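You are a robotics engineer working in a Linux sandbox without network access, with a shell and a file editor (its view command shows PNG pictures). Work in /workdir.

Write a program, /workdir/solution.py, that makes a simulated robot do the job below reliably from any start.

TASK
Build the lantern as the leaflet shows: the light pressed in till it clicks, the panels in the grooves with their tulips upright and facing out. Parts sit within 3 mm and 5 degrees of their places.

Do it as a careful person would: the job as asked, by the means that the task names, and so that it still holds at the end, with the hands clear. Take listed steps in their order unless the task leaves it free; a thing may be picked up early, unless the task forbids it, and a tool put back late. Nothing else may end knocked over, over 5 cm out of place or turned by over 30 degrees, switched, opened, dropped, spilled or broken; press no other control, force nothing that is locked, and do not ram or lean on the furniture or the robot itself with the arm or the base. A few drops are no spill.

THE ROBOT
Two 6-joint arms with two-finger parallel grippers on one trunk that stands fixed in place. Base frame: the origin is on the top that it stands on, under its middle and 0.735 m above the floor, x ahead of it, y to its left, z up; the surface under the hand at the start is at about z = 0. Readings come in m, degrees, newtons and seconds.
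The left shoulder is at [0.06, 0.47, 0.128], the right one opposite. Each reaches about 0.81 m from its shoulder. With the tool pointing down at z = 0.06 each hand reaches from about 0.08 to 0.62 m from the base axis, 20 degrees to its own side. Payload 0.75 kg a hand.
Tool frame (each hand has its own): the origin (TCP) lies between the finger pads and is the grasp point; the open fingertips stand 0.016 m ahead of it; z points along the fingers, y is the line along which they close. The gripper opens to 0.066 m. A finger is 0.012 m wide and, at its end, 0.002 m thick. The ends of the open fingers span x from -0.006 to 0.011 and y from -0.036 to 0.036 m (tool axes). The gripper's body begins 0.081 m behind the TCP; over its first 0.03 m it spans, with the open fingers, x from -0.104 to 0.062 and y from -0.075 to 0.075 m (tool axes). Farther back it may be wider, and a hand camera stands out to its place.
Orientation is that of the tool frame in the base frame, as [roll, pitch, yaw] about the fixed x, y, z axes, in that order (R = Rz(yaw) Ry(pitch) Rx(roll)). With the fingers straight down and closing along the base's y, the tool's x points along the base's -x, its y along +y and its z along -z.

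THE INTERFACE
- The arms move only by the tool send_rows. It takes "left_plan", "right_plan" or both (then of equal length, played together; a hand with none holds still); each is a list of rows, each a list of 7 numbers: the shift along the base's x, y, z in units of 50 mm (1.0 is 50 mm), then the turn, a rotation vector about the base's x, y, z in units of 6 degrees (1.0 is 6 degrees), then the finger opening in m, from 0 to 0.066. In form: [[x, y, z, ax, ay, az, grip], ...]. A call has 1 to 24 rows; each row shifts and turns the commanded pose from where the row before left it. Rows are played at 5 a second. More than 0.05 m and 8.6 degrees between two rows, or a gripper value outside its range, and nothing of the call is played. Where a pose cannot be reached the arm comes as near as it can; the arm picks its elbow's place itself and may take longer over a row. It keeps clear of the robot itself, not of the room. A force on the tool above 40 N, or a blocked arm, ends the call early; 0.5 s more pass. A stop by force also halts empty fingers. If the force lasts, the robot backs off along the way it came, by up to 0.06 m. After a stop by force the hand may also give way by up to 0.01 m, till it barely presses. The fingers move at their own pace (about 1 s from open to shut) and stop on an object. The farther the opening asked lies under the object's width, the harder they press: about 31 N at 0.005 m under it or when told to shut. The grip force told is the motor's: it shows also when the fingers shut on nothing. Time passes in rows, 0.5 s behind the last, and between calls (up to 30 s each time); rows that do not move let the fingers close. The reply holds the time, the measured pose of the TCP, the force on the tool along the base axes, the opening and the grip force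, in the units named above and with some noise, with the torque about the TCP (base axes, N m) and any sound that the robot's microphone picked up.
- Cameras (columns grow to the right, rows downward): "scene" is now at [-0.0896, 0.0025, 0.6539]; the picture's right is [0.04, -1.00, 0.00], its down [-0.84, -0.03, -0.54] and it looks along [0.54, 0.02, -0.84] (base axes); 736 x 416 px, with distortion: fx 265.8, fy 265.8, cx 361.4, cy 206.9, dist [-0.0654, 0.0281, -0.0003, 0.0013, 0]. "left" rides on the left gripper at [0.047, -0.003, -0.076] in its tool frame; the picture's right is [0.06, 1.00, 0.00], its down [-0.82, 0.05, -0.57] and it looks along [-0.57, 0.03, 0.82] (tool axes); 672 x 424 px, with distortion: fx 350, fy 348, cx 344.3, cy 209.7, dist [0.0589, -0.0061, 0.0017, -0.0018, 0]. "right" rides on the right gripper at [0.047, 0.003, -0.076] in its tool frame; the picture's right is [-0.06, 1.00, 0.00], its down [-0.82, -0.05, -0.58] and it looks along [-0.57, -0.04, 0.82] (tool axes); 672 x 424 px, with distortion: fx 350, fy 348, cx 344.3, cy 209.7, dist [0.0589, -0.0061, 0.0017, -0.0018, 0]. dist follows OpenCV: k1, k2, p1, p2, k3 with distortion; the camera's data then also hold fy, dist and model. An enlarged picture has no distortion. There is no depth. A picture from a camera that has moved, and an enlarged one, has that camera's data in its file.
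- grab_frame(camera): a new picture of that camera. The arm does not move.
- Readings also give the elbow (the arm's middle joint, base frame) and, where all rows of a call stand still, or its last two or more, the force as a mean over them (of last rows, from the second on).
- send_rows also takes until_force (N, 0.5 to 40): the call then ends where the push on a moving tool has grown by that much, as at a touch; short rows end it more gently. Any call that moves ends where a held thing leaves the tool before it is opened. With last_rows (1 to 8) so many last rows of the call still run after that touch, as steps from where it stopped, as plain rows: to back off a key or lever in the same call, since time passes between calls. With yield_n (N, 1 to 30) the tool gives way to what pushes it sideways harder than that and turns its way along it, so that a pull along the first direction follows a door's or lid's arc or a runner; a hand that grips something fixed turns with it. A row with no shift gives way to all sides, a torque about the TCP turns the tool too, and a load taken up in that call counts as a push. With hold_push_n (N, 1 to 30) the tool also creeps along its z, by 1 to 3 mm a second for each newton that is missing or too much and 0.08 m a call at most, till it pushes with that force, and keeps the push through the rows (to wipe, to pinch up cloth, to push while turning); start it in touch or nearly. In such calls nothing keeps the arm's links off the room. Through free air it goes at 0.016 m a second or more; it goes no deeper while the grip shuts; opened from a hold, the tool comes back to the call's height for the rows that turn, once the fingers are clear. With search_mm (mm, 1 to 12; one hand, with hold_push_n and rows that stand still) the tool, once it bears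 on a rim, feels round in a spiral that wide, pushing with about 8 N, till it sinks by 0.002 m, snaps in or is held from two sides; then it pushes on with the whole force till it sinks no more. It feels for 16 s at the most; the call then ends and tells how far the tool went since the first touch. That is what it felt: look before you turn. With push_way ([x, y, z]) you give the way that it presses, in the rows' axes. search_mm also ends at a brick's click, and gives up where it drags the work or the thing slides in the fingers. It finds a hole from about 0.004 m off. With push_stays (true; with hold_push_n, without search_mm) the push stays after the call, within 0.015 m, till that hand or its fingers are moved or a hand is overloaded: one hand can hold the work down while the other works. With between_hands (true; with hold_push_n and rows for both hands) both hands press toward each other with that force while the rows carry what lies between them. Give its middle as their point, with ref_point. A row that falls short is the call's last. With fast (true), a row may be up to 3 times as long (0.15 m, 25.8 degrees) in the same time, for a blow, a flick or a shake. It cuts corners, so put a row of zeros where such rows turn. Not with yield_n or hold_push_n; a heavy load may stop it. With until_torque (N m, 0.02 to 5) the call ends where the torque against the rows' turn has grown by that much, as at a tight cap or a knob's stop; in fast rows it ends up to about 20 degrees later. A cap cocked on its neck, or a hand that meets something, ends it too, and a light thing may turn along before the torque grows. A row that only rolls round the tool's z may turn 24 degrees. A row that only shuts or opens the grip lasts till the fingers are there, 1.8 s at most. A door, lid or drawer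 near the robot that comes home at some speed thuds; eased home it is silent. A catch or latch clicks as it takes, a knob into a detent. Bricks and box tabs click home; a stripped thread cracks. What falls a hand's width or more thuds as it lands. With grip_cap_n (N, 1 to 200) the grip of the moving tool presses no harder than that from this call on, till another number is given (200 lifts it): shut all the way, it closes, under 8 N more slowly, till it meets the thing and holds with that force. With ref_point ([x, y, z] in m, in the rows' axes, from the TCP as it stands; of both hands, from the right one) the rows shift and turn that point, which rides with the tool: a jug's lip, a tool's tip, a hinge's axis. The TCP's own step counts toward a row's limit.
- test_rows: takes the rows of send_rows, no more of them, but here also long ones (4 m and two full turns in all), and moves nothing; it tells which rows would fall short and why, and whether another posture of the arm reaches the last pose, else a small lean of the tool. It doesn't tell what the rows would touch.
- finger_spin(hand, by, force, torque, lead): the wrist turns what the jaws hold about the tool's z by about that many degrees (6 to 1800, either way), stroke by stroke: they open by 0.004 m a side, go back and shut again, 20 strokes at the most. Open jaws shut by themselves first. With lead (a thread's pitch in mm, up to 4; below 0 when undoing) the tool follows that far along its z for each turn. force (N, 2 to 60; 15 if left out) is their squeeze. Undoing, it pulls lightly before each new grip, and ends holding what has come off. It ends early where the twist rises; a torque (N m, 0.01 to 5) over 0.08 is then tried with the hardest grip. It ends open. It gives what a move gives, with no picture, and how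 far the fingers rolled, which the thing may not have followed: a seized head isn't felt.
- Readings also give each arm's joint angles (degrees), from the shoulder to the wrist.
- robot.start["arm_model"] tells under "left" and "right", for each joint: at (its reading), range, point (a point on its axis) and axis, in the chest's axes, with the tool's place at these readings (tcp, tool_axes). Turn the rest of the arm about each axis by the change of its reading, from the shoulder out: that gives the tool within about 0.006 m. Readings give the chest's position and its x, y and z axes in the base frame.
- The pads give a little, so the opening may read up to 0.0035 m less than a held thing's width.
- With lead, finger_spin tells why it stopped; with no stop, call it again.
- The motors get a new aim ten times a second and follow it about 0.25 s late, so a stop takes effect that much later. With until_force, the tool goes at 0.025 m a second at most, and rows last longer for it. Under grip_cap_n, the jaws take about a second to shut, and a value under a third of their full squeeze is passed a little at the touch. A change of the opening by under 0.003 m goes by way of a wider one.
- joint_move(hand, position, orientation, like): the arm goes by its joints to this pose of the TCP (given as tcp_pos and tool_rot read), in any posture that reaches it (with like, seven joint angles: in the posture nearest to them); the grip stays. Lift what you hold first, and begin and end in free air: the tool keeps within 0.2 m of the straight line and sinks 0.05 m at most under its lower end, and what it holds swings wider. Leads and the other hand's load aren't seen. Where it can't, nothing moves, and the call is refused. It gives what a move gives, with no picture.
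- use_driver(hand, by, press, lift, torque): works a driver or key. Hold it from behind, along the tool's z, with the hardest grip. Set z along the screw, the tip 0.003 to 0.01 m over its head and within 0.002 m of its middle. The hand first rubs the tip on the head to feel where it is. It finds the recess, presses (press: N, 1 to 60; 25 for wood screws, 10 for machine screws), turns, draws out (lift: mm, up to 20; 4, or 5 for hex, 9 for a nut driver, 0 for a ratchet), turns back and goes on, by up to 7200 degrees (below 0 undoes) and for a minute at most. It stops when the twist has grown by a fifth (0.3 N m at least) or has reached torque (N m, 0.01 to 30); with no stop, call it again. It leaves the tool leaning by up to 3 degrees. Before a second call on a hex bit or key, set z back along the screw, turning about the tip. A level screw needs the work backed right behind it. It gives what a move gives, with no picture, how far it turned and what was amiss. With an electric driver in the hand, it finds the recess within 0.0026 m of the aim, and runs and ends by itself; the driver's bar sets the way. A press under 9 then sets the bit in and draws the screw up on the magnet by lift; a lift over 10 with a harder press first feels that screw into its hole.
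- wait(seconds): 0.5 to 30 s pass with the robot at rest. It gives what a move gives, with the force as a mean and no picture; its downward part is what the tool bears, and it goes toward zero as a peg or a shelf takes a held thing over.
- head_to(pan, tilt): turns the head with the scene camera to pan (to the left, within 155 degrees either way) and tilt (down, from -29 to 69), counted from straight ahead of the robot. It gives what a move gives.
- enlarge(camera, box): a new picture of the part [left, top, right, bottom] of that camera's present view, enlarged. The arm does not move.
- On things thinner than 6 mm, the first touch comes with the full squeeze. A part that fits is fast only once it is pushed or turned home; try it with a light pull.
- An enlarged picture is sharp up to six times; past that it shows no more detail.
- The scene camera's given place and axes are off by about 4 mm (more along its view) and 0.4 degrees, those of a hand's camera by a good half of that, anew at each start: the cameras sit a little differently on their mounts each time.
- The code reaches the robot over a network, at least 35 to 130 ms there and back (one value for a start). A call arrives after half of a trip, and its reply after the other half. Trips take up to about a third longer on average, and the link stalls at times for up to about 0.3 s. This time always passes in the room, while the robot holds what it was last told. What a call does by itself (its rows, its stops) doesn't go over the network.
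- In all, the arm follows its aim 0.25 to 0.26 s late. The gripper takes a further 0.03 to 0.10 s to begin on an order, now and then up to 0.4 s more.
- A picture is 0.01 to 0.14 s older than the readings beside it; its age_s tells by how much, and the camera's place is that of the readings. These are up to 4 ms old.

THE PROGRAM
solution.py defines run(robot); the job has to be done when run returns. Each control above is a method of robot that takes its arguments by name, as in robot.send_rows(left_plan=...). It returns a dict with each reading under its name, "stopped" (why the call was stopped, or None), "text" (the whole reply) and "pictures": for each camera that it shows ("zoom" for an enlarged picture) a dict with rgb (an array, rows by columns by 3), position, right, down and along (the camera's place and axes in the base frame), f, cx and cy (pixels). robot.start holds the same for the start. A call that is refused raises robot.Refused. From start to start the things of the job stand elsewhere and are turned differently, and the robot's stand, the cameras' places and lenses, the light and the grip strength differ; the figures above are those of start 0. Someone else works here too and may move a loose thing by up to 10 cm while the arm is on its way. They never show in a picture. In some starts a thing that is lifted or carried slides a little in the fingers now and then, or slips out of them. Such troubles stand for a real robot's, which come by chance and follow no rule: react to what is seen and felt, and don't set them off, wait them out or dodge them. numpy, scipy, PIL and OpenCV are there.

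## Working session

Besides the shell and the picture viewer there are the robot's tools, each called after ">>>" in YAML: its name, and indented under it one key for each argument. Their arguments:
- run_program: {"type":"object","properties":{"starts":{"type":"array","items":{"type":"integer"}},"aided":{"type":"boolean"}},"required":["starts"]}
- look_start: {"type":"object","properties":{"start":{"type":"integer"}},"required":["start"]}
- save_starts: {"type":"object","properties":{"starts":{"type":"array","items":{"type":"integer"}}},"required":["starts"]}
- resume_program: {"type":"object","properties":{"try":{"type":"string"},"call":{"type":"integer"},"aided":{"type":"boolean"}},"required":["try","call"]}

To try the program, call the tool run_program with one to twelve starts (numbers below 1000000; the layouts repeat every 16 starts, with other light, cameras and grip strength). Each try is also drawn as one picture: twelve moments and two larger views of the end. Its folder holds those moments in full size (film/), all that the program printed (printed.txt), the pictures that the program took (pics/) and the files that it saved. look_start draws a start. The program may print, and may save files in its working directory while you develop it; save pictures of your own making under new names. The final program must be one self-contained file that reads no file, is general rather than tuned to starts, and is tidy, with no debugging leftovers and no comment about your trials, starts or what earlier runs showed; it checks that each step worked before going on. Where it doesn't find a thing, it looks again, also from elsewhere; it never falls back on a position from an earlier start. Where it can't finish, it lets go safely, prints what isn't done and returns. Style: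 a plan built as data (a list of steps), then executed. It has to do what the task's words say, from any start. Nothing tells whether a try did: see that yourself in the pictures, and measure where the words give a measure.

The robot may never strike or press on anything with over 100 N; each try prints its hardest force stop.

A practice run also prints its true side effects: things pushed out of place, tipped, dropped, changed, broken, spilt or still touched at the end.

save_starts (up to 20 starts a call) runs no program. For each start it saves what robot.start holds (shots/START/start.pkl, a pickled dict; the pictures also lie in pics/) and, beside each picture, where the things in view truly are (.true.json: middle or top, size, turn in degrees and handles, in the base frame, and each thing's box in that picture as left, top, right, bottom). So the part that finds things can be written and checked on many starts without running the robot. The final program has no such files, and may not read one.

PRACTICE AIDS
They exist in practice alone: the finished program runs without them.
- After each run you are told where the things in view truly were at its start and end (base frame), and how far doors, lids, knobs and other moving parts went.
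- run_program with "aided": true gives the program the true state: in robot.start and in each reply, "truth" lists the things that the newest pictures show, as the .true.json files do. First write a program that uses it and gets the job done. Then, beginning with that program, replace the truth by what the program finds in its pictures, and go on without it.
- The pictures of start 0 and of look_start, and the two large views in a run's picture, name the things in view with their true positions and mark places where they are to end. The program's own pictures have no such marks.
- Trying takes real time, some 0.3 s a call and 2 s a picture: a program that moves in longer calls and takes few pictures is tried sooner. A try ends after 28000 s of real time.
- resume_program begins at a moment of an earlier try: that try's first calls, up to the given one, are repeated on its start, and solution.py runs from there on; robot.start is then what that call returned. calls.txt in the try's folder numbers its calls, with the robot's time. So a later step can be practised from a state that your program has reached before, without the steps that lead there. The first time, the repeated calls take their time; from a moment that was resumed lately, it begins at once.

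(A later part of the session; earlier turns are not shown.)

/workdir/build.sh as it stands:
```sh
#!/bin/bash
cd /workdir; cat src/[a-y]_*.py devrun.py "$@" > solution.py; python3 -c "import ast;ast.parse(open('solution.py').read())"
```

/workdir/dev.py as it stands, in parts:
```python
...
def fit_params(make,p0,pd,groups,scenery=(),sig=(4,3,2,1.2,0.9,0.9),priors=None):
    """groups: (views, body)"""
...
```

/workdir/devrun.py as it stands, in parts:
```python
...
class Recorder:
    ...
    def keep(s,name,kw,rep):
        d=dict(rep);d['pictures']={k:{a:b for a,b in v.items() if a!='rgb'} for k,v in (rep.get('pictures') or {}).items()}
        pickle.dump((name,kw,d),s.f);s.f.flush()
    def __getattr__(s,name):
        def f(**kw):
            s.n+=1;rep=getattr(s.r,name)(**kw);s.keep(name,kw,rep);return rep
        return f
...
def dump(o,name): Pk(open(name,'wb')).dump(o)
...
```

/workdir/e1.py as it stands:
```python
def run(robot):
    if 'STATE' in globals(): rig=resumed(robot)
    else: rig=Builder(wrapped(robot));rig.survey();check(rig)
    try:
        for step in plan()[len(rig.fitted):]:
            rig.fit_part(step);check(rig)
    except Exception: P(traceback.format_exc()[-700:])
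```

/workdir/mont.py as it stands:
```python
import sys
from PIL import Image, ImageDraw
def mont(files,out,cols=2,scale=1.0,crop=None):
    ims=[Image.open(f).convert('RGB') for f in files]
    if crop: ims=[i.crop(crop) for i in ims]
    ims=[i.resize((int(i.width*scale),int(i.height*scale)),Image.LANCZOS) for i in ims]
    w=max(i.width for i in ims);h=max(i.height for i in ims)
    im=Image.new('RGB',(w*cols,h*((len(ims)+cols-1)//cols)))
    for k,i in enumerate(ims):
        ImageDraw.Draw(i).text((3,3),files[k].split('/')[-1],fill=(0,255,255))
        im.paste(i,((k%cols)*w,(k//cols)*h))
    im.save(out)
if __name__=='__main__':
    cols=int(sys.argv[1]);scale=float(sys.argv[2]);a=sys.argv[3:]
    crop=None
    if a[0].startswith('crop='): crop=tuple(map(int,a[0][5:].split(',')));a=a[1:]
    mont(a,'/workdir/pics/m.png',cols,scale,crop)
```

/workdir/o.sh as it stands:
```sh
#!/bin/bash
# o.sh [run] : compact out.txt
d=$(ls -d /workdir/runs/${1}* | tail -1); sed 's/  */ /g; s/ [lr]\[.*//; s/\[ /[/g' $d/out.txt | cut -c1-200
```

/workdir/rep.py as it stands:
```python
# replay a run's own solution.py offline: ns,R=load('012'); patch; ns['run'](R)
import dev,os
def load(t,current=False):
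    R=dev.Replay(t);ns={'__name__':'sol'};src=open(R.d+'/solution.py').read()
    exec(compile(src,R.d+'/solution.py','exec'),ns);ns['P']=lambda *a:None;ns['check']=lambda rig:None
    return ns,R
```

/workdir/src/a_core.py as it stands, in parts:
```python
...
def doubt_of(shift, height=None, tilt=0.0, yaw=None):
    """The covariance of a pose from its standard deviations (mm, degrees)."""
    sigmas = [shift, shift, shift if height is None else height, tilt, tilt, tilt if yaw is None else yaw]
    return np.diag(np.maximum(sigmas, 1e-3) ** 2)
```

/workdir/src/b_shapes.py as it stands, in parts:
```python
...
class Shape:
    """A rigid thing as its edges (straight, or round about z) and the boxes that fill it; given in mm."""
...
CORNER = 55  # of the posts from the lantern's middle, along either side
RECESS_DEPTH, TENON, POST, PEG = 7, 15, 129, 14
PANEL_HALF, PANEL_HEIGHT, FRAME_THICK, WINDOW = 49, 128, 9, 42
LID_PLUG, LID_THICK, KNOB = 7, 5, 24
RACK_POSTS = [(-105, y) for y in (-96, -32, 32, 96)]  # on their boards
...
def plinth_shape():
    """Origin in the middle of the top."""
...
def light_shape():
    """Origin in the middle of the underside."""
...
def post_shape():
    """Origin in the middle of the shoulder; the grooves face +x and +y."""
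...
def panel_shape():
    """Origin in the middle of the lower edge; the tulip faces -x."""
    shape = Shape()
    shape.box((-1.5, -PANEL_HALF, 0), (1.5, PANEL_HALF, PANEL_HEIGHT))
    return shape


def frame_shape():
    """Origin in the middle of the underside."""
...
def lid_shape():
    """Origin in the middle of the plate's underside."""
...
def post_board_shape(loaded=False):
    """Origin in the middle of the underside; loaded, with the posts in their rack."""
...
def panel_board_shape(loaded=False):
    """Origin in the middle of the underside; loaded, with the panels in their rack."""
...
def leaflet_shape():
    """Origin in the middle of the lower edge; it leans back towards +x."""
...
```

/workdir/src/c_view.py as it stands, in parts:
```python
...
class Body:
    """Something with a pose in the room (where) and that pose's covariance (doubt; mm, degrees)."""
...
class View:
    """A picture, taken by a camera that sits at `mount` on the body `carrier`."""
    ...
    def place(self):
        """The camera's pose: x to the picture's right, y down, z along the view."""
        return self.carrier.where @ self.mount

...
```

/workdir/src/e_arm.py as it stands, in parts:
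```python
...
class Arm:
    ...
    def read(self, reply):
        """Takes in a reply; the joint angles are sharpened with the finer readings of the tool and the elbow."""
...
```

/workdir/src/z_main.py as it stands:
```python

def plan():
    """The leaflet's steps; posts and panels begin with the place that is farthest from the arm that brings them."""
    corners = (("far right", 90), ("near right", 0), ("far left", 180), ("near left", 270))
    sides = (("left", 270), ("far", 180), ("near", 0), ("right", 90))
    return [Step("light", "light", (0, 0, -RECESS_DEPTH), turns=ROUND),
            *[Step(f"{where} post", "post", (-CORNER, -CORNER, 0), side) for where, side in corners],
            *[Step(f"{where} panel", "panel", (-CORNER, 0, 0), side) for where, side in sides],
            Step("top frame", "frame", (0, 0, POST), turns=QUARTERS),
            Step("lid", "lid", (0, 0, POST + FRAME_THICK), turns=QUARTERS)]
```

```bash
cd /workdir && ./o.sh 019
```

```text
light right 1.08 [19. -18. 149. 4. 49. 1.] [55. 29. 84. 4. 67. 7.]
 obs 43 light 0.78 [3.1 2.3 3. 0. 0.4 -0. ]
 trim 45 [1.3 -0.2 -0.5] -> [0.3 0.1 -0.3] [0. 0.2 0. ] 1
 obs 50 light 0.69 [0.5 0.7 0.4 -0.5 -0. -0. ]
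 obs 58 light 0.81 [0.7 -1.2 -1.2 0.7 -0.1 -0. ]
 trim 59 [0.2 -2.9 -0.1] -> [-0.3 0.1 0.4] [0.3 0.4 -0.2] 1
 obs 64 light 0.82 [-0.2 0.1 -0. -0. 0. 0. ]
 stab [0.2 0.2 -1.5 0.1 0.4 -0.1] [-3.5 -3.5 6.6]
 obs 69 light 0.80 [-0.1 -0.1 -0. 0.2 0. 0. ]
 seen [0.1 0. -1.5 0.3 0.4 -0.1]
 trim 73 [0.2 -0.8 0.2] -> [0.2 -0.8 0.3] [-0.1 0. 0.1] 1
 press 8 [1.5 0.3 -3.2 0.3 -0.4 -0.1] [1.8 1.7 9.9] 
 press 12 [1.4 0.5 -5.4 0.5 -0.4 -0.2] [-1.3 -2.2 10.6] heard: snap
 obs 82 light 0.78 [0.1 -0.1 0.5 -0.2 1.7 -0. ]
 DONE [0.1 -0.1 0.5 -0.2 1.7 -0. ] heard: snap
state 82
far right post left 1.85 [26. 19. 106. 17. 103. 21.] [56. 44. 61. 42. 40. 119.]
 obs 87 post 0.88 [0. 0.2 -0.2 0. 0. 0. ]
 trim 89 [0.6 0.6 0.2] -> [0.6 0.6 0.2] [-0.4 -0.1 0.2] 0
 obs 93 post 0.87 [-0.2 -0.5 0.9 -0.9 -0. 0.2]
 obs 100 post 0.79 [-1. -1. -1.9 -0.6 0.5 -0.3]
 trim 101 [0.6 -1.7 1.1] -> [-0.1 0.1 0.1] [0.3 -0.1 -0.2] 4
 obs 110 post 0.85 [-0.1 0.2 -0.2 0.1 0.3 -0.2]
 stab [0.6 -0.8 -1. 0.1 0.4 0. ] [-4.7 6. 3.4]
 obs 116 post 0.81 [-0.6 0.5 -0.1 0.4 0.2 -0.3]
 seen [-0.1 -0.1 -1.1 0.5 0.6 -0.2]
 trim 117 [2.1 0.6 -1.3] -> [0.3 -0.5 0. ] [-0.1 0.2 0.3] 4
 obs 126 post 0.86 [0.5 -0.4 0. -0.2 -0.1 0.3]
 stab [0.4 -0.3 -4.1 0. -0.1 0.1] [-1.1 1.1 4.3]
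 obs 132 post 0.85 [-0.1 0.1 -0.6 0. 0.1 -0.1]
 seen [0.3 -0.2 -4.7 0.1 -0. 0.1]
 push -3.0 [0.2 -1. -0. -0.5 0. 0.3] [2.8 -3.5 6. ]
 obs 140 post 0.87 [0.2 -0. 1. 0.1 0. 0. ]
 DONE [0.2 -0. 1. 0.1 0. 0. ] 
state 140
near right post left 1.76 [25. -12. 142. 58. 49. -108.] [67. 35. 74. 29. 34. -45.]
 obs 145 post 0.88 [-0.3 -0. 0.5 0.1 0.1 0.2]
 trim 147 [1.5 -0.2 1.2] -> [-0. 0.3 -0.2] [0.3 0.8 0. ] 3
 obs 154 post 0.86 [0.3 -0.1 0.2 -0. -0.1 -0.3]
 obs 160 post 0.88 [-1.1 -0.9 -1.4 -0.4 0.4 1. ]
 trim 161 [0.5 -1.2 0.4] -> [-1.4 0.1 0.5] [0.1 0.3 -0.1] 5
 obs 170 post 0.90 [0.1 -0. -0.2 0. -0. -0.3]
 stab [0.5 -1.8 0.6 -0.1 0.2 0.2] [-5. 9.5 5.4]
 obs 175 post 0.88 [-0.1 -0.1 0.1 0. 0.1 0. ]
 seen [0.4 -1.8 0.7 -0.1 0.3 0.2]
 trim 176 [1.3 -1.9 -0.1] -> [-0.3 0.1 -0.4] [0.4 0.3 -0.1] 3
 obs 183 post 0.89 [0.1 0. -0. 0. 0. 0. ]
 stab [-0.1 0.3 -5.6 0.8 0.2 -0.2] [-3.7 7.7 0.4]
 obs 188 post 0.88 [-0. -0. -0.1 -0. 0. -0.1]
 seen [-0.2 0.3 -5.8 0.8 0.2 -0.3]
 push -3.0 [0.5 -3.2 0.7 -0.7 0.1 0.3] [2.5 -5.3 7.8]
 obs 196 post 0.91 [0. 0. 1.1 0. 0.1 0.2]
 DONE [0. 0. 1.1 0. 0.1 0.2] 
state 196
far left post right 1.71 [63. 29. 86. 53. 26. -68.] [70. 30. 85. -52. 60. 94.]
 obs 201 post 0.92 [-0.2 0.1 0.5 0. -0. -0.3]
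 trim 203 [1.9 -0.7 0.6] -> [-0.1 -0.2 1.4] [0.3 0.3 0.4] 2
 obs 209 post 0.89 [-0. -0.1 -0.3 0. -0.2 0.2]
 obs 215 post 0.87 [1.6 2.4 -3. 0.8 -2.3 -0.1]
 trim 216 [-2. -0.3 -2.7] -> [-0.1 0.3 -1.6] [-0.1 -0.1 0.3] 1
 obs 221 post 0.84 [-0.2 -0.1 0.2 -0.1 -0. 0.2]
 stab [0.5 1. -5.5 -0.3 -0.2 0.3] [-0.3 -0.8 2.8]
 obs 226 post 0.87 [-0.1 -0.2 -0.4 0.1 0. 0.1]
 seen [0.4 0.8 -6. -0.2 -0.2 0.4]
 push -3.0 [1.7 0.9 0.8 -0.1 -0.6 0.4] [0.6 3.4 7.9]
 obs 233 post 0.88 [0.2 0.4 0.7 0.1 0.2 0.2]
 DONE [0.2 0.4 0.7 0.1 0.2 0.2] 
state 233
near left post left 1.92 [40. 30. 87. 28. 104. 36.] [60. 17. 108. 66. 26. 92.]
 obs 238 post 0.93 [0.1 0. -0.2 0. 0.1 0.1]
 trim 240 [-0.4 -0.3 1.3] -> [-0.4 -0.3 1.3] [-0.1 -0.1 0.1] 0
 obs 244 post 0.92 [-0.2 -0.5 0.2 0.6 0.1 0.3]
 obs 252 post 0.91 [-0.3 -1.2 0.5 -0.1 -0.1 -0.4]
 trim 253 [2.5 -0.2 0.5] -> [0.3 1.3 -0.5] [0.5 -0.2 -0.3] 5
 obs 263 post 0.90 [-0. 0.4 -0.1 0.1 -0. -0.1]
 stab [-0.4 0.1 -5.1 0.6 0.2 -0.1] [-1.5 2.2 1.8]
 obs 269 post 0.88 [0.3 0.2 -0.2 -0. -0.1 -0. ]
 seen [-0.2 0.2 -5.3 0.6 0.1 -0.1]
 push -3.0 [0.3 -1.5 0.6 -0.4 -0. 0.2] [1.2 -0.4 7.9]
 obs 277 post 0.91 [-0.1 -0.5 0.9 -0.2 0.1 -0. ]
 DONE [-0.1 -0.5 0.9 -0.2 0.1 -0. ] 
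state 277
left panel right 2.68 [13. -7. 123. 37. 64. -95.] [70. 24. 76. -26. 72. 74.]
 obs 284 panel 0.87 [-0. -0.1 -0.1 0.2 0.1 0.1]
 trim 286 [0.5 0.3 0. ] -> [0.5 0.3 0. ] [-0. 0.2 -0. ] 0
 obs 290 panel 0.84 [-0.6 0.1 0.5 -0. 0.1 0.2]
 obs 298 panel 0.80 [0.5 -2.5 -2.9 -0.4 -0. -0.8] post 0.82 [-0.3 -0.1 0.3 -0. -0.1 0. ] post 0.82 [0.1 -0.2 0. -0.1 -0. -0. ]
 trim 299 [0.6 1.1 -0.4] -> [-0.5 0.1 -0.8] [-0.2 0.1 -0.1] 1
 obs 305 panel 0.77 [-0.2 0.5 0.2 0.1 0. 0.2] post 0.78 [-0.3 0. -0. 0. 0.1 -0.2] post 0.84 [0. 0.1 0.1 0. -0.1 0.3]
 stab [-0.1 -1.2 -9.2 -1.4 0.4 -0.3] [-4.5 -11.6 -6.5]
 obs 311 panel 0.81 [-0.2 0.8 0. 0.4 0. 0.2] post 0.80 [-0.2 -0. -0. 0.1 0.1 -0.2] post 0.85 [-0. 0.1 0. 0.1 -0. 0.2]
 seen [-0.2 -0.2 -9.2 -1.1 0.5 -0.1]
 push 94.78 [-0.4 -0.6 95.6 -0.1 0.1 -0. ] [5.9 13.4 4. ]
 push 70.58 [-0.5 -0.4 71.7 -0. 0.1 0.3] [4.9 11. 3.4]
 push 46.65 [0.1 -0.6 47. -0.2 0. -0. ] [-0.2 -1.7 0.5]
 push 21.97 [-0.2 0.2 20.8 -0.3 0.1 0.3] [0.9 1. 3.1]
 push -3.0 [0.7 1. -0.4 0. -0.2 0.4] [0.7 4.5 10.5]
 obs 324 panel 0.85 [0.7 0.1 0.3 0. 0. 0.7]
 DONE [0.7 0.1 0.3 0. 0. 0.7] 
state 324
far panel right 2.04 [33. 16. 90. -11. 88. 121.] [45. 19. 81. 19. 66. -52.]
 obs 329 panel 0.90 [0.3 -0.2 -0.3 0.1 0. 0.1]
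 trim 331 [0.7 0.3 -0.2] -> [0.7 0.3 -0.2] [-0. -0.1 0. ] 0
 obs 335 panel 0.89 [1.4 0. 0.6 -0.1 -0.4 0.2]
 obs 344 panel 0.73 [0.1 -0.7 -0. -0.2 0. -0.3] post 0.83 [-0. -0. 0. -0. -0.2 -0.1] post 0.81 [0.3 -0.2 -0.2 -0.2 0. 0.4]
 trim 345 [0.5 0.5 -1.6] -> [0.5 0.5 -1.6] [-0.1 0.1 -0.4] 0
 obs 350 panel 0.82 [0.2 0.2 0.1 0.1 0. -0. ] post 0.86 [0. -0. -0. -0. 0. 0.] post 0.83 [0.4 -0.4 0.1 -0.2 -0.2 0.3]
 stab [-1.1 0.9 -8.7 -0.5 0.7 0. ] [-4.7 -4.9 -2.8]
 obs 356 panel 0.79 [0. -0.2 0. 0. -0. 0. ] post 0.86 [-0. -0. -0.1 -0. -0.3 0.1] post 0.83 [0.1 -0.1 -0. -0. -0.3 0. ]
 seen [-0.4 0.7 -8.7 -0.5 0.7 0.1]
 push 95.32 [0.5 -0.1 95.1 0. -0.1 0. ] [9. 8.8 4.4]
 push 70.13 [0.1 -1. 70.1 -0.1 -0.1 -0.2] [9.3 7.5 3.6]
 push 45.1 [-0.4 -0.4 44.3 -0.1 -0.1 0.1] [0.6 1.6 2.4]
 push 19.32 [0.4 -0.9 19. -0.1 -0.2 0. ] [1.4 0.9 2.9]
 push -3.0 [2. 1.6 0.3 0.2 -0.4 -0. ] [2.4 1.3 10.6]
 obs 369 panel 0.69 [0.8 1.2 0.3 -0.1 -0.1 -0.2]
 DONE [0.8 1.2 0.3 -0.1 -0.1 -0.2] 
state 369
near panel right 0.9 [38. -12. 122. 6. 72. -56.] [62. 18. 81. 4. 81. -31.]
 obs 374 panel 0.97 [-0.6 0.3 0.3 0. 0.2 -0. ]
 trim 376 [-0.9 -0.5 -1.1] -> [0.5 0.5 -1.3] [0.1 -0.4 -0. ] 1
 obs 381 panel 0.92 [1.2 -0.1 -0.1 0. -0.3 0.2]
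 obs 388 panel 0.90 [0.6 1.4 0.1 0. -0.2 -0.1] post 0.91 [-0. -0.1 -0.1 -0.1 -0.1 0.1] post 0.90 [-0.1 0.3 -0. 0. -0.1 -0.2]
 trim 389 [0.6 0.4 -1.1] -> [0.6 0.4 -1.1] [-0. -0.1 -0.2] 0
 obs 394 panel 0.91 [0.2 -0.1 -0.3 -0.2 -0.1 -0. ] post 0.93 [0.1 0.2 0.1 0.1 -0. -0.1] post 0.89 [0.1 0.1 0.1 0. -0. -0.2]
 stab [0.6 0.8 -5.9 -0.6 0.1 -0.1] [-1.2 -1.4 1.1]
 obs 400 panel 0.91 [-0.1 0.2 0.2 0.1 -0. 0. ] post 0.93 [-0. 0.1 -0.1 0.1 -0. 0. ] post 0.88 [-0. 0.1 0. -0.1 -0. -0.1]
 seen [0.6 0.8 -5.7 -0.5 0.1 -0. ]
 push 98.31 [0.5 0.1 99.1 -0. -0.2 -0. ] [5.5 11.6 4.4]
 push 74.13 [0.8 0.1 74.8 0. -0.3 0. ] [4.5 10.6 3.5]
 push 49.84 [-0.5 0.2 52.2 0.2 -0.1 0.1] [3.4 7.4 3.6]
 push 27.15 [-0.6 0. 27.1 -0. 0. 0.2] [-0.3 1.4 3.4]
 push 2.14 [-0.1 -0.6 1.2 -0.2 0. 0.1] [0.8 1.1 3.3]
 obs 413 panel 0.91 [-0.3 -0.6 0.3 0.1 -0.1 0.2]
 DONE [-0.3 -0.6 0.3 0.1 -0.1 0.2] 
state 413
right panel right 1.05 [20. 21. 80. 5. 81. 107.] [51. 14. 87. 4. 79. 48.]
 obs 421 panel 0.84 [1. -0.5 -0.7 -0.1 -0.1 0. ]
 trim 423 [-0.4 1. -1. ] -> [0.1 -0.4 -1. ] [-0.4 0. 0.1] 4
 obs 431 panel 0.89 [0.4 -0.4 -0.3 0. -0.2 0.1]
 obs 437 panel 0.84 [-1.4 -0.3 0.7 -0.2 -0.1 -0.1] post 0.86 [0.2 -0.1 0.2 0.1 0.3 0.3] post 0.88 [0. 0. -0. 0.1 0.1 0.2]
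 trim 438 [0.3 2.3 -1.5] -> [0.1 -0.4 -0.7] [-0.3 -0.2 -0. ] 2
 obs 445 panel 0.82 [-0.1 -0. 0. 0. -0.1 -0.1] post 0.84 [-0.1 0.1 0.1 0. -0. -0. ] post 0.86 [0. -0. 0. -0.1 -0.1 0.1]
 stab [-0.2 0.3 -7.7 -0.9 0.4 0. ] [-2.9 -4.7 -2.4]
 obs 451 panel 0.82 [0.1 -0.1 0.1 0. -0. 0. ] post 0.86 [-0.1 0. 0.1 0. 0. -0. ] post 0.84 [0.1 -0.1 -0. -0. -0. 0. ]
 seen [-0.2 0.1 -7.5 -0.9 0.4 0. ]
 push 96.46 [-1.2 -0.1 97.1 -0.2 0.2 0.1] [6.5 8.5 3.2]
 push 72.06 [-0.2 -0.3 72.5 -0. -0.1 -0. ] [6.9 7.6 3. ]
 push 47.54 [-0.8 0.4 46. -0.1 0.3 0. ] [-0.7 0.8 2.7]
 push 21.0 [-0.7 0. 19.7 -0.1 0.2 0. ] [0.4 0.8 2.4]
 push -3.0 [-0.8 1.8 0.5 0.3 -0.1 0.2] [3. 2.6 12.7]
 obs 463 panel 0.81 [-0.6 0.1 0.5 0. 0. -0.1]
 DONE [-0.6 0.1 0.5 0. 0. -0.1] 
state 463
top frame left 2.98 [35. 13. 116. 22. 43. -73.] [68. 35. 52. 5. 76. -24.]
 obs 467 frame 0.93 [-0.3 -0.2 0.4 -0. -0. -0. ]
 trim 469 [-0.6 0.8 -0.4] -> [-0.5 0.5 -0.2] [0. -0. -0.] 1
 obs 474 frame 0.91 [-0.5 -0.1 0.5 0. -0.1 0. ]
 obs 481 frame 0.89 [-0.5 -0.1 -0.3 -0. 0.2 0.2] post 0.69 [0.1 0.1 -0.2 -0. 0.1 0. ] post 0.87 [-0.1 -0.1 0.1 -0.1 0.1 0.2] post 0.78 [0.2 0. 0.1 -0.1 0. 0. ] post 0.87 [-0.3 -0.4 0.2 0.1 0.1 -0.2]
 trim 482 [0.6 -2.2 -2.1] -> [-0.4 0.5 -0.2] [0.3 0.1 -0.1] 3
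 obs 489 frame 0.90 [0.2 -0.1 0.2 0. -0. 0. ] post 0.67 [-0.1 0. 0.1 -0.1 0.1 0.1] post 0.89 [-0.1 -0.1 0.2 0. 0.2 0. ] post 0.78 [0. 0. 0. -0. -0. 0.] post 0.93 [-0.2 -0.2 0.1 -0.1 0. -0.2]
 stab [0.5 -1.7 -5.1 0.3 0.3 0.1] [-0.2 -1. 2.7]
 obs 494 frame 0.90 [-0.2 0.1 -0.1 0. 0.1 0. ] post 0.68 [-0.1 0.1 0. 0.2 0.1 0.1] post 0.92 [-0. -0.1 0.1 0.3 0. 0.1] post 0.70 [-0. -0. 0. 0. 0.1 0. ] post 0.92 [0. -0.2 -0.1 0.2 -0. -0.1]
 seen [0.2 -1.1 -5.3 0.3 0.4 -0. ]
 push -3.0 [0.6 -0.2 1.7 -0.6 -0.2 0.1] [6.6 -13.9 4.2]
 push -3.0 [0.4 -0.8 1.8 -0.6 -0.2 0. ] [-4.3 13.6 -0.9]
 obs 503 frame 0.89 [-0. -0.5 1.8 0. 0. 0.2]
 DONE [-0. -0.5 1.8 0. 0. 0.2] 
state 503
lid right 0.66 [-3. 35. 76. 4. 80. -33.] [56. 23. 64. 4. 93. 7.]
 obs 508 lid 0.83 [-3.9 3.2 4.1 0.5 -0.1 -0. ]
 trim 510 [-2.3 0.9 -1.2] -> [-0.5 -0.2 -0.3] [-0.5 -0.1 -0.1] 2
 obs 516 lid 0.73 [-0.5 0.1 0.6 0.3 -0.1 0.5]
 obs 523 lid 0.78 [0.7 0.3 0.5 -0.1 -0.4 -0.2] frame 0.89 [-0.1 -0.1 -0.1 0.1 0.1 -0.1]
 trim 524 [-0.7 1.2 -1.2] -> [0.6 0.7 -1.7] [-0.4 -0.3 -0.1] 1
 obs 529 lid 0.82 [-0.4 -0.3 -0. -0.3 0. 0. ] frame 0.88 [-0.1 0. 0. -0. -0. -0. ]
 stab [0.1 0.9 -5.8 -1. 0.1 0.1] [-5.6 -7.3 0.6]
 obs 534 lid 0.81 [0. 0.4 0.1 0.9 -0.4 -0.1] frame 0.90 [0.1 0.4 0. -0. -0. 0.1]
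 seen [0.1 1. -5.7 -0.1 -0.3 -0.1]
 push -3.0 [0.1 0.9 1.2 0.3 -0.5 -0.2] [5.4 9.1 5.8]
 obs 542 lid 0.84 [-0.4 0.3 1.1 -0.1 0.1 0.4]
 DONE [-0.4 0.3 1.1 -0.1 0.1 0.4] 
state 542
```

View /workdir/runs/019_start0/film.png

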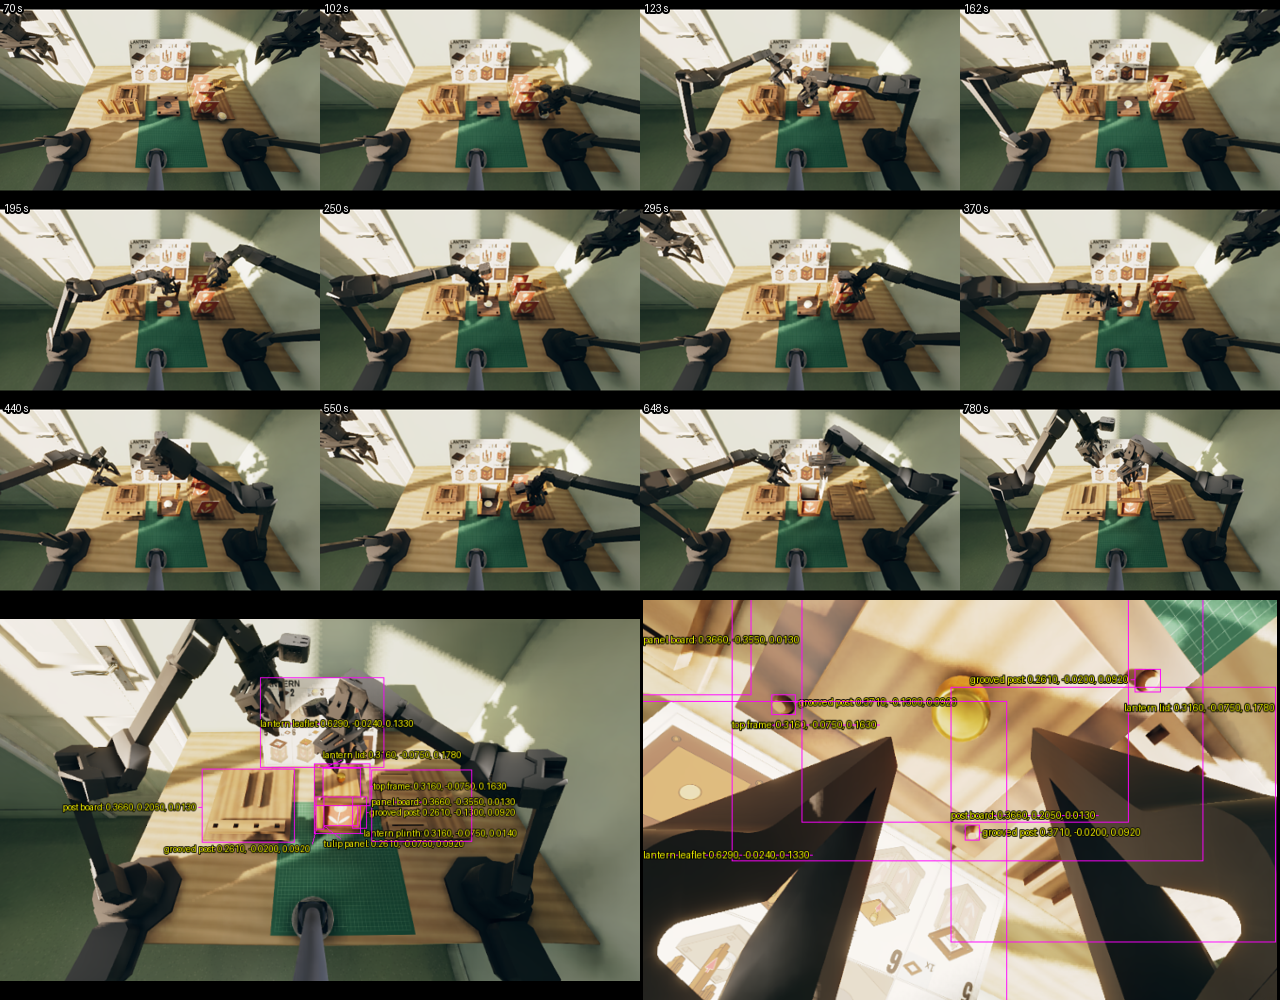

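```bash
cd /workdir; cp -r src old/src_019; ls runs/019_start0 | head -5; ls runs/019_start0/film; du -sh runs; df -h . | tail -1
```

```text
calls.txt
film
film.png
log.pkl
o043.jpg
00_70s.png
01_102s.png
02_123s.png
03_162s.png
04_195s.png
05_250s.png
06_295s.png
07_370s.png
08_440s.png
09_550s.png
10_648s.png
11_780s.png
487M	runs
/dev/vda        252G  1.9G   80G   3% /
```

```bash
cd /workdir && cat > t13.py <<'E'
import rep,pickle,time,copy,cProfile,pstats
ns,R=rep.load('019')
W=ns['Watcher'];ob=W.observe;S=[]
def observe(s,targets,*a,**k):
    r=ob(s,targets,*a,**k)
    S.append((R.n+37,[(dict(rgb=v.rgb,right=v.place[:3,0],down=v.place[:3,1],along=v.place[:3,2],position=v.place[:3,3],f=v.focal[0],fy=v.focal[1],cx=v.centre[0],cy=v.centre[1],dist=v.dist),[(b.shape.solids,b.where) for b in v.blockers]) for v in s.views],[(b.name,b.where,b in targets) for b in s.things]))
    return r
W.observe=observe
t=time.time();cProfile.run("ns['run'](R)",'/tmp/prof');print(time.time()-t,len(S))
pickle.dump(S,open('/tmp/views019.pkl','wb'))
pstats.Stats('/tmp/prof').sort_stats('cumtime').print_stats(22)
E
timeout 570 python3 t13.py 2>&1 | sed 's#/workdir/runs/019_start0/##' | cut -c1-120 | tail -32; ls runs/019*/pics/*.png | wc -l
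```

```text
Wed Dec 23 03:21:32 2026    /tmp/prof

         85263935 function calls (84795719 primitive calls) in 166.041 seconds

   Ordered by: cumulative time
   List reduced from 556 to 22 due to restriction <22>

   ncalls  tottime  percall  cumtime  percall filename:lineno(function)
        1    0.000    0.000  166.042  166.042 {built-in method builtins.exec}
        1    0.000    0.000  166.042  166.042 <string>:1(<module>)
        1    0.000    0.000  166.042  166.042 solution.py:1722(run)
       11    0.001    0.000  166.034   15.094 solution.py:1633(fit_part)
       70    0.003    0.000   97.960    1.399 /workdir/t13.py:4(observe)
       70    0.005    0.000   97.956    1.399 solution.py:1687(observe)
       70    0.053    0.001   97.619    1.395 solution.py:1225(observe)
       11    0.001    0.000   74.091    6.736 solution.py:1552(put)
       48    0.000    0.000   71.475    1.489 solution.py:1525(check_load)
530771/75531    0.080    0.000   52.367    0.001 {built-in method builtins.next}
       11    0.002    0.000   52.358    4.760 solution.py:1498(choose)
       46    0.144    0.003   52.355    1.138 solution.py:1433(moves)
      334    0.100    0.000   51.526    0.154 solution.py:522(__init__)
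    19373    0.179    0.000   45.419    0.002 solution.py:797(joints_for)
       13    0.001    0.000   43.837    3.372 solution.py:1581(enter)
    66074    0.274    0.000   43.549    0.001 solution.py:721(error)
      109    0.005    0.000   43.515    0.399 solution.py:1212(settle)
       26    0.000    0.000   42.782    1.645 solution.py:1567(<lambda>)
    13406    0.096    0.000   40.886    0.003 solution.py:1415(posture)
      116    0.105    0.001   38.991    0.336 solution.py:473(search)
      380    1.948    0.005   37.098    0.098 solution.py:487(match)
     1124    3.192    0.003   30.825    0.027 solution.py:364(edge_maps)


256
```

```bash
cd /workdir && cat > t14.py <<'E'
import dev
from dev import *
S=pickle.load(open('/tmp/views019.pkl','rb'))
SH=lambda:{'leaflet':leaflet_shape(),'plinth':plinth_shape(),'post board':post_board_shape(),'panel board':panel_board_shape(),'frame':frame_shape(),'lid':lid_shape(),'light':light_shape()}
def groups(name,calls):
    G=[]
    for n,vs,th in S:
        if n not in calls: continue
        sh=SH();bs=[(Body(a,sh.get(a) or (post_shape() if a=='post' else panel_shape()),w,doubt_of(1,tilt=1)),t) for a,w,t in th]
        b=next(b for b,t in bs if t and b.name==name);views=[]
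        for p,bl in vs:
            B=[]
            for so,w in bl: s=Shape();s.solids=so;B.append(Body('x',s,w))
            views.append(View(p,blockers=B+[o for o,_ in bs if o is not b]))
        G.append((views,b))
    return G
def mk(fn,names):
    def f(*p):
        old=[getattr(dev,n) for n in names]
        for n,v in zip(names,p): setattr(dev,n,v)
        s=fn()
        for n,v in zip(names,old): setattr(dev,n,v)
        return s
    return f
print(fit_params(mk(post_shape,['TENON','POST','PEG']),[15,129,14],[1,1,1],groups('post',[93,100,110,154,160,209,215,244,252,263]),sig=(2,1.2,.9)))
print(fit_params(mk(frame_shape,['FRAME_THICK','WINDOW','CORNER']),[9,42,55],[1,1,1],groups('frame',[467,474,481,489,503]),sig=(2,1.2,.9)))
print(fit_params(mk(lid_shape,['LID_THICK','KNOB']),[5,24],[1,1],groups('lid',[508,516,523,529,542]),sig=(2,1.2,.9)))
print(fit_params(mk(panel_shape,['PANEL_HALF','PANEL_HEIGHT']),[49,128],[1,1],groups('panel',[290,298,335,344,381,388,431,437]),sig=(2,1.2,.9)))
E
python3 t14.py; python3 mont.py 1 0.8 runs/019*/o523.jpg
```

```text
(array([ 14.91, 129.26,  13.34]), array([0.1 , 0.07, 0.08]))
(array([ 8.8 , 41.99, 55.06]), array([0.06, 0.03, 0.03]))
(array([ 4.01, 23.86]), array([0.09, 0.09]))
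(array([ 49.03, 128.01]), array([0.04, 0.1 ]))
```

View /workdir/pics/m.png

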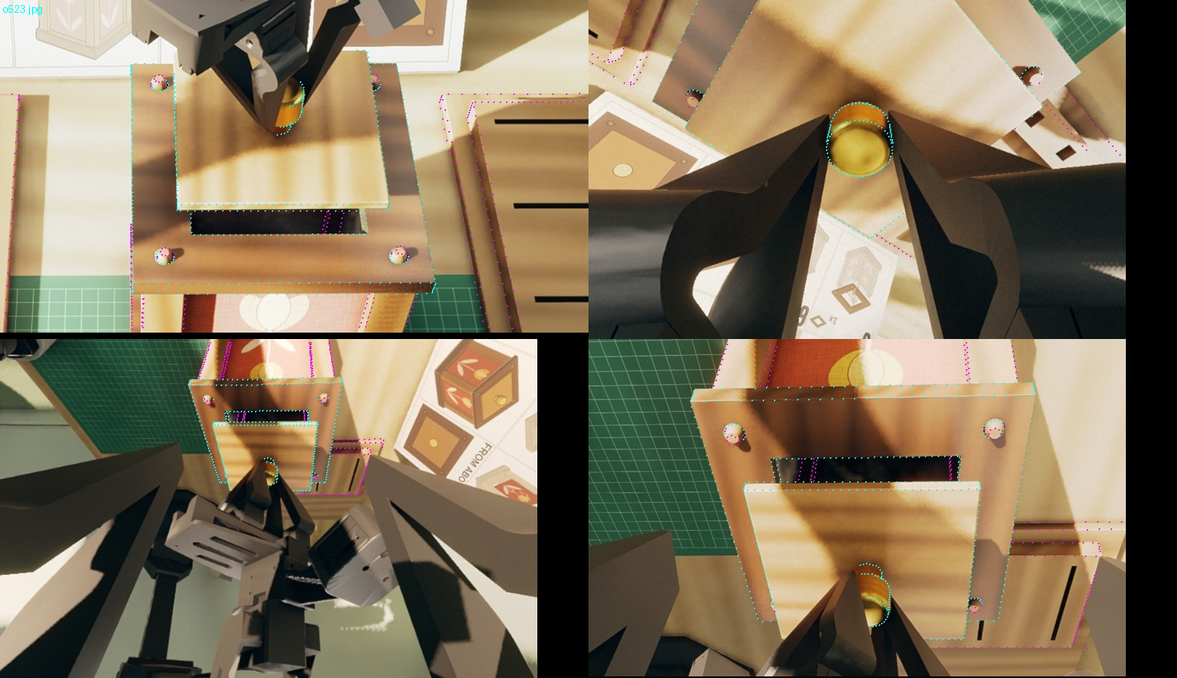

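```bash
cd /workdir && python3 - <<'E'
p='src/b_shapes.py';s=open(p).read()
s=s.replace("7, 15, 129, 14","7, 15, 130, 13").replace("LID_PLUG, LID_THICK, KNOB = 7, 5, 24","LID_PLUG, LID_THICK, KNOB = 7, 4, 24")
open(p,'w').write(s)
p='devrun.py';s=open(p).read()
s=s.replace("s.n+=1;rep=getattr(s.r,name)(**kw);s.keep(name,kw,rep);return rep","s.n+=1;t=time.time();rep=getattr(s.r,name)(**kw);s.keep(name,kw,dict(rep,wall=(t,time.time())));return rep")
open(p,'w').write(s)
E
./build.sh src/z_main.py e1.py
```

```text
(no output)
```

>>> run_program:
  starts: [1,2,3,12]
  aided: true

```text
start 1: the program ran to its end; ended at 77 s after 37 calls; force stops 0; side effects: none; picture: runs/020_start1/film.png
truly, at the start (base frame, m): lantern plinth middle [0.216, -0.025, 0.014], turned -90.0 degrees; grooved post middle [0.161, 0.351, 0.089], turned 0.0 degrees; tulip panel middle [0.164, -0.245, 0.073], turned -90.0 degrees; grooved post middle [0.161, 0.287, 0.089], turned 0.0 degrees; tulip panel middle [0.234, -0.245, 0.073], turned -90.0 degrees; grooved post middle [0.161, 0.223, 0.089], turned -180.0 degrees; tulip panel middle [0.304, -0.245, 0.073], turned -90.0 degrees; grooved post middle [0.161, 0.159, 0.089], turned -90.0 degrees; tulip panel middle [0.374, -0.245, 0.073], turned -90.0 degrees; top frame middle [0.311, 0.255, 0.026], turned -90.0 degrees; lantern lid middle [0.338, -0.457, 0.025], turned 66.0 degrees; puck light middle [0.149, -0.358, 0.023], turned 121.0 degrees; post board middle [0.266, 0.255, 0.013], turned -90.0 degrees; lantern leaflet middle [0.526, 0.065, 0.133], turned -91.0 degrees; panel board middle [0.266, -0.305, 0.013], turned -90.0 degrees
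truly, at the end (base frame, m): lantern plinth middle [0.216, -0.025, 0.014], turned -90.0 degrees; grooved post middle [0.161, 0.351, 0.089], turned 0.0 degrees; tulip panel middle [0.164, -0.245, 0.073], turned -90.0 degrees; grooved post middle [0.161, 0.287, 0.089], turned 0.0 degrees; tulip panel middle [0.234, -0.245, 0.073], turned -90.0 degrees; grooved post middle [0.161, 0.223, 0.089], turned -180.0 degrees; tulip panel middle [0.304, -0.245, 0.073], turned -90.0 degrees; grooved post middle [0.161, 0.159, 0.089], turned -90.0 degrees; tulip panel middle [0.374, -0.245, 0.073], turned -90.0 degrees; top frame middle [0.311, 0.255, 0.026], turned -90.0 degrees; lantern lid middle [0.338, -0.457, 0.025], turned 66.0 degrees; puck light middle [0.149, -0.358, 0.023], turned 121.0 degrees; panel board middle [0.266, -0.305, 0.013], turned -90.0 degrees; post board middle [0.266, 0.255, 0.013], turned -90.0 degrees

start 2: the program ran to its end; ended at 77 s after 36 calls; force stops 0; side effects: none; picture: runs/020_start2/film.png
truly, at the start (base frame, m): lantern plinth middle [0.316, -0.075, 0.014], turned -90.0 degrees; grooved post middle [0.261, 0.301, 0.089], turned 0.0 degrees; tulip panel middle [0.264, -0.295, 0.073], turned -90.0 degrees; grooved post middle [0.261, 0.237, 0.089], turned 0.0 degrees; tulip panel middle [0.334, -0.295, 0.073], turned -90.0 degrees; grooved post middle [0.261, 0.173, 0.089], turned 180.0 degrees; tulip panel middle [0.404, -0.295, 0.073], turned -90.0 degrees; grooved post middle [0.261, 0.109, 0.089], turned -90.0 degrees; tulip panel middle [0.474, -0.295, 0.073], turned -90.0 degrees; top frame middle [0.411, 0.205, 0.026], turned -90.0 degrees; lantern lid middle [0.3, -0.497, 0.026], turned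 12.0 degrees; puck light middle [0.445, -0.531, 0.014], turned -11.0 degrees; post board middle [0.366, 0.205, 0.013], turned -90.0 degrees; panel board middle [0.366, -0.355, 0.013], turned -90.0 degrees; lantern leaflet middle [0.632, -0.073, 0.133], turned -91.0 degrees
truly, at the end (base frame, m): lantern plinth middle [0.316, -0.075, 0.014], turned -90.0 degrees; grooved post middle [0.261, 0.301, 0.089], turned 0.0 degrees; tulip panel middle [0.264, -0.295, 0.073], turned -90.0 degrees; grooved post middle [0.261, 0.237, 0.089], turned 0.0 degrees; tulip panel middle [0.334, -0.295, 0.073], turned -90.0 degrees; grooved post middle [0.261, 0.173, 0.089], turned 180.0 degrees; tulip panel middle [0.404, -0.295, 0.073], turned -90.0 degrees; grooved post middle [0.261, 0.109, 0.089], turned -90.0 degrees; tulip panel middle [0.474, -0.295, 0.073], turned -90.0 degrees; top frame middle [0.411, 0.205, 0.026], turned -90.0 degrees; lantern lid middle [0.3, -0.497, 0.026], turned 12.0 degrees; puck light middle [0.445, -0.531, 0.014], turned -11.0 degrees; panel board middle [0.366, -0.355, 0.013], turned -90.0 degrees; post board middle [0.366, 0.205, 0.013], turned -90.0 degrees

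start 3: the program ran to its end; ended at 80 s after 37 calls; force stops 0; side effects: none; picture: runs/020_start3/film.png
truly, at the start (base frame, m): lantern plinth middle [0.316, -0.075, 0.014], turned -90.0 degrees; grooved post middle [0.261, 0.301, 0.089], turned 0.0 degrees; tulip panel middle [0.262, -0.307, 0.073], turned -94.0 degrees; grooved post middle [0.261, 0.237, 0.089], turned 0.0 degrees; tulip panel middle [0.332, -0.312, 0.073], turned -94.0 degrees; grooved post middle [0.261, 0.173, 0.089], turned 180.0 degrees; tulip panel middle [0.402, -0.317, 0.073], turned -94.0 degrees; grooved post middle [0.261, 0.109, 0.089], turned -90.0 degrees; tulip panel middle [0.471, -0.322, 0.073], turned -94.0 degrees; top frame middle [0.411, 0.205, 0.026], turned -90.0 degrees; lantern lid middle [0.495, -0.472, 0.027], turned -132.0 degrees; puck light middle [0.307, -0.455, 0.023], turned 41.0 degrees; post board middle [0.366, 0.205, 0.013], turned -90.0 degrees; lantern leaflet middle [0.632, -0.057, 0.133], turned -89.0 degrees; panel board middle [0.359, -0.374, 0.013], turned -94.0 degrees
truly, at the end (base frame, m): lantern plinth middle [0.316, -0.075, 0.014], turned -90.0 degrees; grooved post middle [0.261, 0.301, 0.089], turned 0.0 degrees; tulip panel middle [0.262, -0.307, 0.073], turned -94.0 degrees; grooved post middle [0.261, 0.237, 0.089], turned 0.0 degrees; tulip panel middle [0.332, -0.312, 0.073], turned -94.0 degrees; grooved post middle [0.261, 0.173, 0.089], turned 180.0 degrees; tulip panel middle [0.402, -0.317, 0.073], turned -94.0 degrees; grooved post middle [0.261, 0.109, 0.089], turned -90.0 degrees; tulip panel middle [0.471, -0.322, 0.073], turned -94.0 degrees; top frame middle [0.411, 0.205, 0.026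], turned -90.0 degrees; lantern lid middle [0.495, -0.472, 0.027], turned -132.0 degrees; puck light middle [0.307, -0.455, 0.023], turned 41.0 degrees; panel board middle [0.359, -0.374, 0.013], turned -94.0 degrees; post board middle [0.366, 0.205, 0.013], turned -90.0 degrees

start 12: the program ran to its end; ended at 756 s after 552 calls; force stops 0; side effects: none; picture: runs/020_start12/film.png
truly, at the start (base frame, m): lantern plinth middle [0.316, -0.025, 0.014], turned -90.0 degrees; grooved post middle [0.261, 0.351, 0.089], turned 0.0 degrees; tulip panel middle [0.26, -0.259, 0.073], turned -88.0 degrees; grooved post middle [0.261, 0.287, 0.089], turned 0.0 degrees; tulip panel middle [0.33, -0.256, 0.073], turned -88.0 degrees; grooved post middle [0.261, 0.223, 0.089], turned 180.0 degrees; tulip panel middle [0.4, -0.254, 0.073], turned -88.0 degrees; grooved post middle [0.261, 0.159, 0.089], turned -90.0 degrees; tulip panel middle [0.47, -0.252, 0.073], turned -88.0 degrees; top frame middle [0.411, 0.255, 0.026], turned -90.0 degrees; lantern lid middle [0.472, -0.402, 0.027], turned 134.0 degrees; puck light middle [0.214, -0.401, 0.021], turned -131.0 degrees; post board middle [0.366, 0.255, 0.013], turned -90.0 degrees; panel board middle [0.364, -0.315, 0.013], turned -88.0 degrees; lantern leaflet middle [0.632, -0.05, 0.133], turned -91.0 degrees
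truly, at the end (base frame, m): lantern plinth middle [0.316, -0.025, 0.014], turned -90.0 degrees; grooved post middle [0.371, -0.08, 0.092], turned 90.0 degrees; tulip panel middle [0.261, -0.026, 0.092], turned -91.0 degrees; grooved post middle [0.261, -0.08, 0.092], turned 0.0 degrees; tulip panel middle [0.315, -0.081, 0.092], turned 0.0 degrees; grooved post middle [0.371, 0.03, 0.092], turned -180.0 degrees; tulip panel middle [0.371, -0.024, 0.092], turned 90.0 degrees; grooved post middle [0.261, 0.03, 0.092], turned -90.0 degrees; tulip panel middle [0.316, 0.031, 0.092], turned 180.0 degrees; top frame middle [0.411, 0.255, 0.026], turned -90.0 degrees; lantern lid middle [0.472, -0.402, 0.027], turned 134.0 degrees; puck light middle [0.316, -0.025, 0.034], turned -46.0 degrees; panel board middle [0.364, -0.315, 0.013], turned -88.0 degrees; lantern leaflet middle [0.632, -0.05, 0.133], turned -91.0 degrees; post board middle [0.366, 0.255, 0.013], turned -90.0 degrees
```

```bash
cd /workdir; for d in runs/02[0-3]*; do echo $d; ./o.sh $(basename $d) | grep -E "^[a-zA-Z<]|DONE" | grep -v ^state | cut -c1-100; done
```

```text
runs/020_start1
light right 2.04 [36. -22. 154. -13. 47. 16.] [66. 44. 58. -13. 86. -51.]
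 DONE [0.1 0.1 0.3 -0.5 -0.4 -0. ] heard: snap
far right post left 1.82 [-11. -13. 147. 53. 69. 54.] [75. 51. 47. -50. 72. -88.]
 DONE [0.3 -0. 0.6 0.3 -0.1 0.1] 
near right post left 1.93 [15. -18. 144. 50. 53. -100.] [65. 26. 86. 29. 33. -38.]
 DONE [-0.3 -0.1 0.5 0.1 0. 0.2] 
far left post left 1.53 [81. -5. 140. -64. 57. -52.] [71. 29. 89. -57. 58. -74.]
 DONE [0.2 -0. 0.2 0.1 0.1 -0.9] 
near left post left 1.83 [78. 3. 123. -49. 56. -67.] [82. 24. 92. -44. 65. -73.]
 DONE [0.2 0.7 0.5 -0.1 -0.1 -0.4] 
left panel right 5.18 [11. 20. 96. 54. 68. -103.] [78. 35. 68. -52. 72. 93.]
 DONE [1.1 0. 0.1 -0.5 -0.1 -0.1] 
far panel right 2.54 [43. 24. 80. -21. 97. 133.] [49. 22. 80. 23. 56. -50.]
 DONE [0.8 0.6 0.4 -0.2 -0.1 -0.2] 
near panel right 1.48 [41. -12. 123. 10. 64. -54.] [65. 20. 78. 4. 72. -26.]
 DONE [-0.1 -0.6 0.4 -0.1 0. -0.2] 
right panel right 1.76 [42. 6. 103. -7. 80. 132.] [61. 19. 81. -10. 75. 64.]
 DONE [2.1 -0.4 0.6 0.1 0.5 -0.3] 
Traceback (most recent call last):
<run_path>.Trouble: the right panel does not sit in its place
runs/020_start12
light right 2.04 [36. -22. 154. -13. 47. 16.] [66. 44. 58. -13. 86. -51.]
 DONE [0.1 0.1 0.3 -0.5 -0.4 -0. ] heard: snap
far right post left 1.82 [-11. -13. 147. 53. 69. 54.] [75. 51. 47. -50. 72. -88.]
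 DONE [0.3 -0. 0.6 0.3 -0.1 0.1] 
near right post left 1.93 [15. -18. 144. 50. 53. -100.] [65. 26. 86. 29. 33. -38.]
 DONE [-0.3 -0.1 0.5 0.1 0. 0.2] 
far left post left 1.53 [81. -5. 140. -64. 57. -52.] [71. 29. 89. -57. 58. -74.]
 DONE [0.2 -0. 0.2 0.1 0.1 -0.9] 
near left post left 1.83 [78. 3. 123. -49. 56. -67.] [82. 24. 92. -44. 65. -73.]
 DONE [0.2 0.7 0.5 -0.1 -0.1 -0.4] 
left panel right 5.18 [11. 20. 96. 54. 68. -103.] [78. 35. 68. -52. 72. 93.]
 DONE [1.1 0. 0.1 -0.5 -0.1 -0.1] 
far panel right 2.54 [43. 24. 80. -21. 97. 133.] [49. 22. 80. 23. 56. -50.]
 DONE [0.8 0.6 0.4 -0.2 -0.1 -0.2] 
near panel right 1.48 [41. -12. 123. 10. 64. -54.] [65. 20. 78. 4. 72. -26.]
 DONE [-0.1 -0.6 0.4 -0.1 0. -0.2] 
right panel right 1.76 [42. 6. 103. -7. 80. 132.] [61. 19. 81. -10. 75. 64.]
 DONE [2.1 -0.4 0.6 0.1 0.5 -0.3] 
Traceback (most recent call last):
<run_path>.Trouble: the right panel does not sit in its place
runs/020_start2
Traceback (most recent call last):
<run_path>.Trouble: no arm can bring a light to its place
runs/020_start3
Traceback (most recent call last):
<run_path>.Trouble: no arm can bring a light to its place
```

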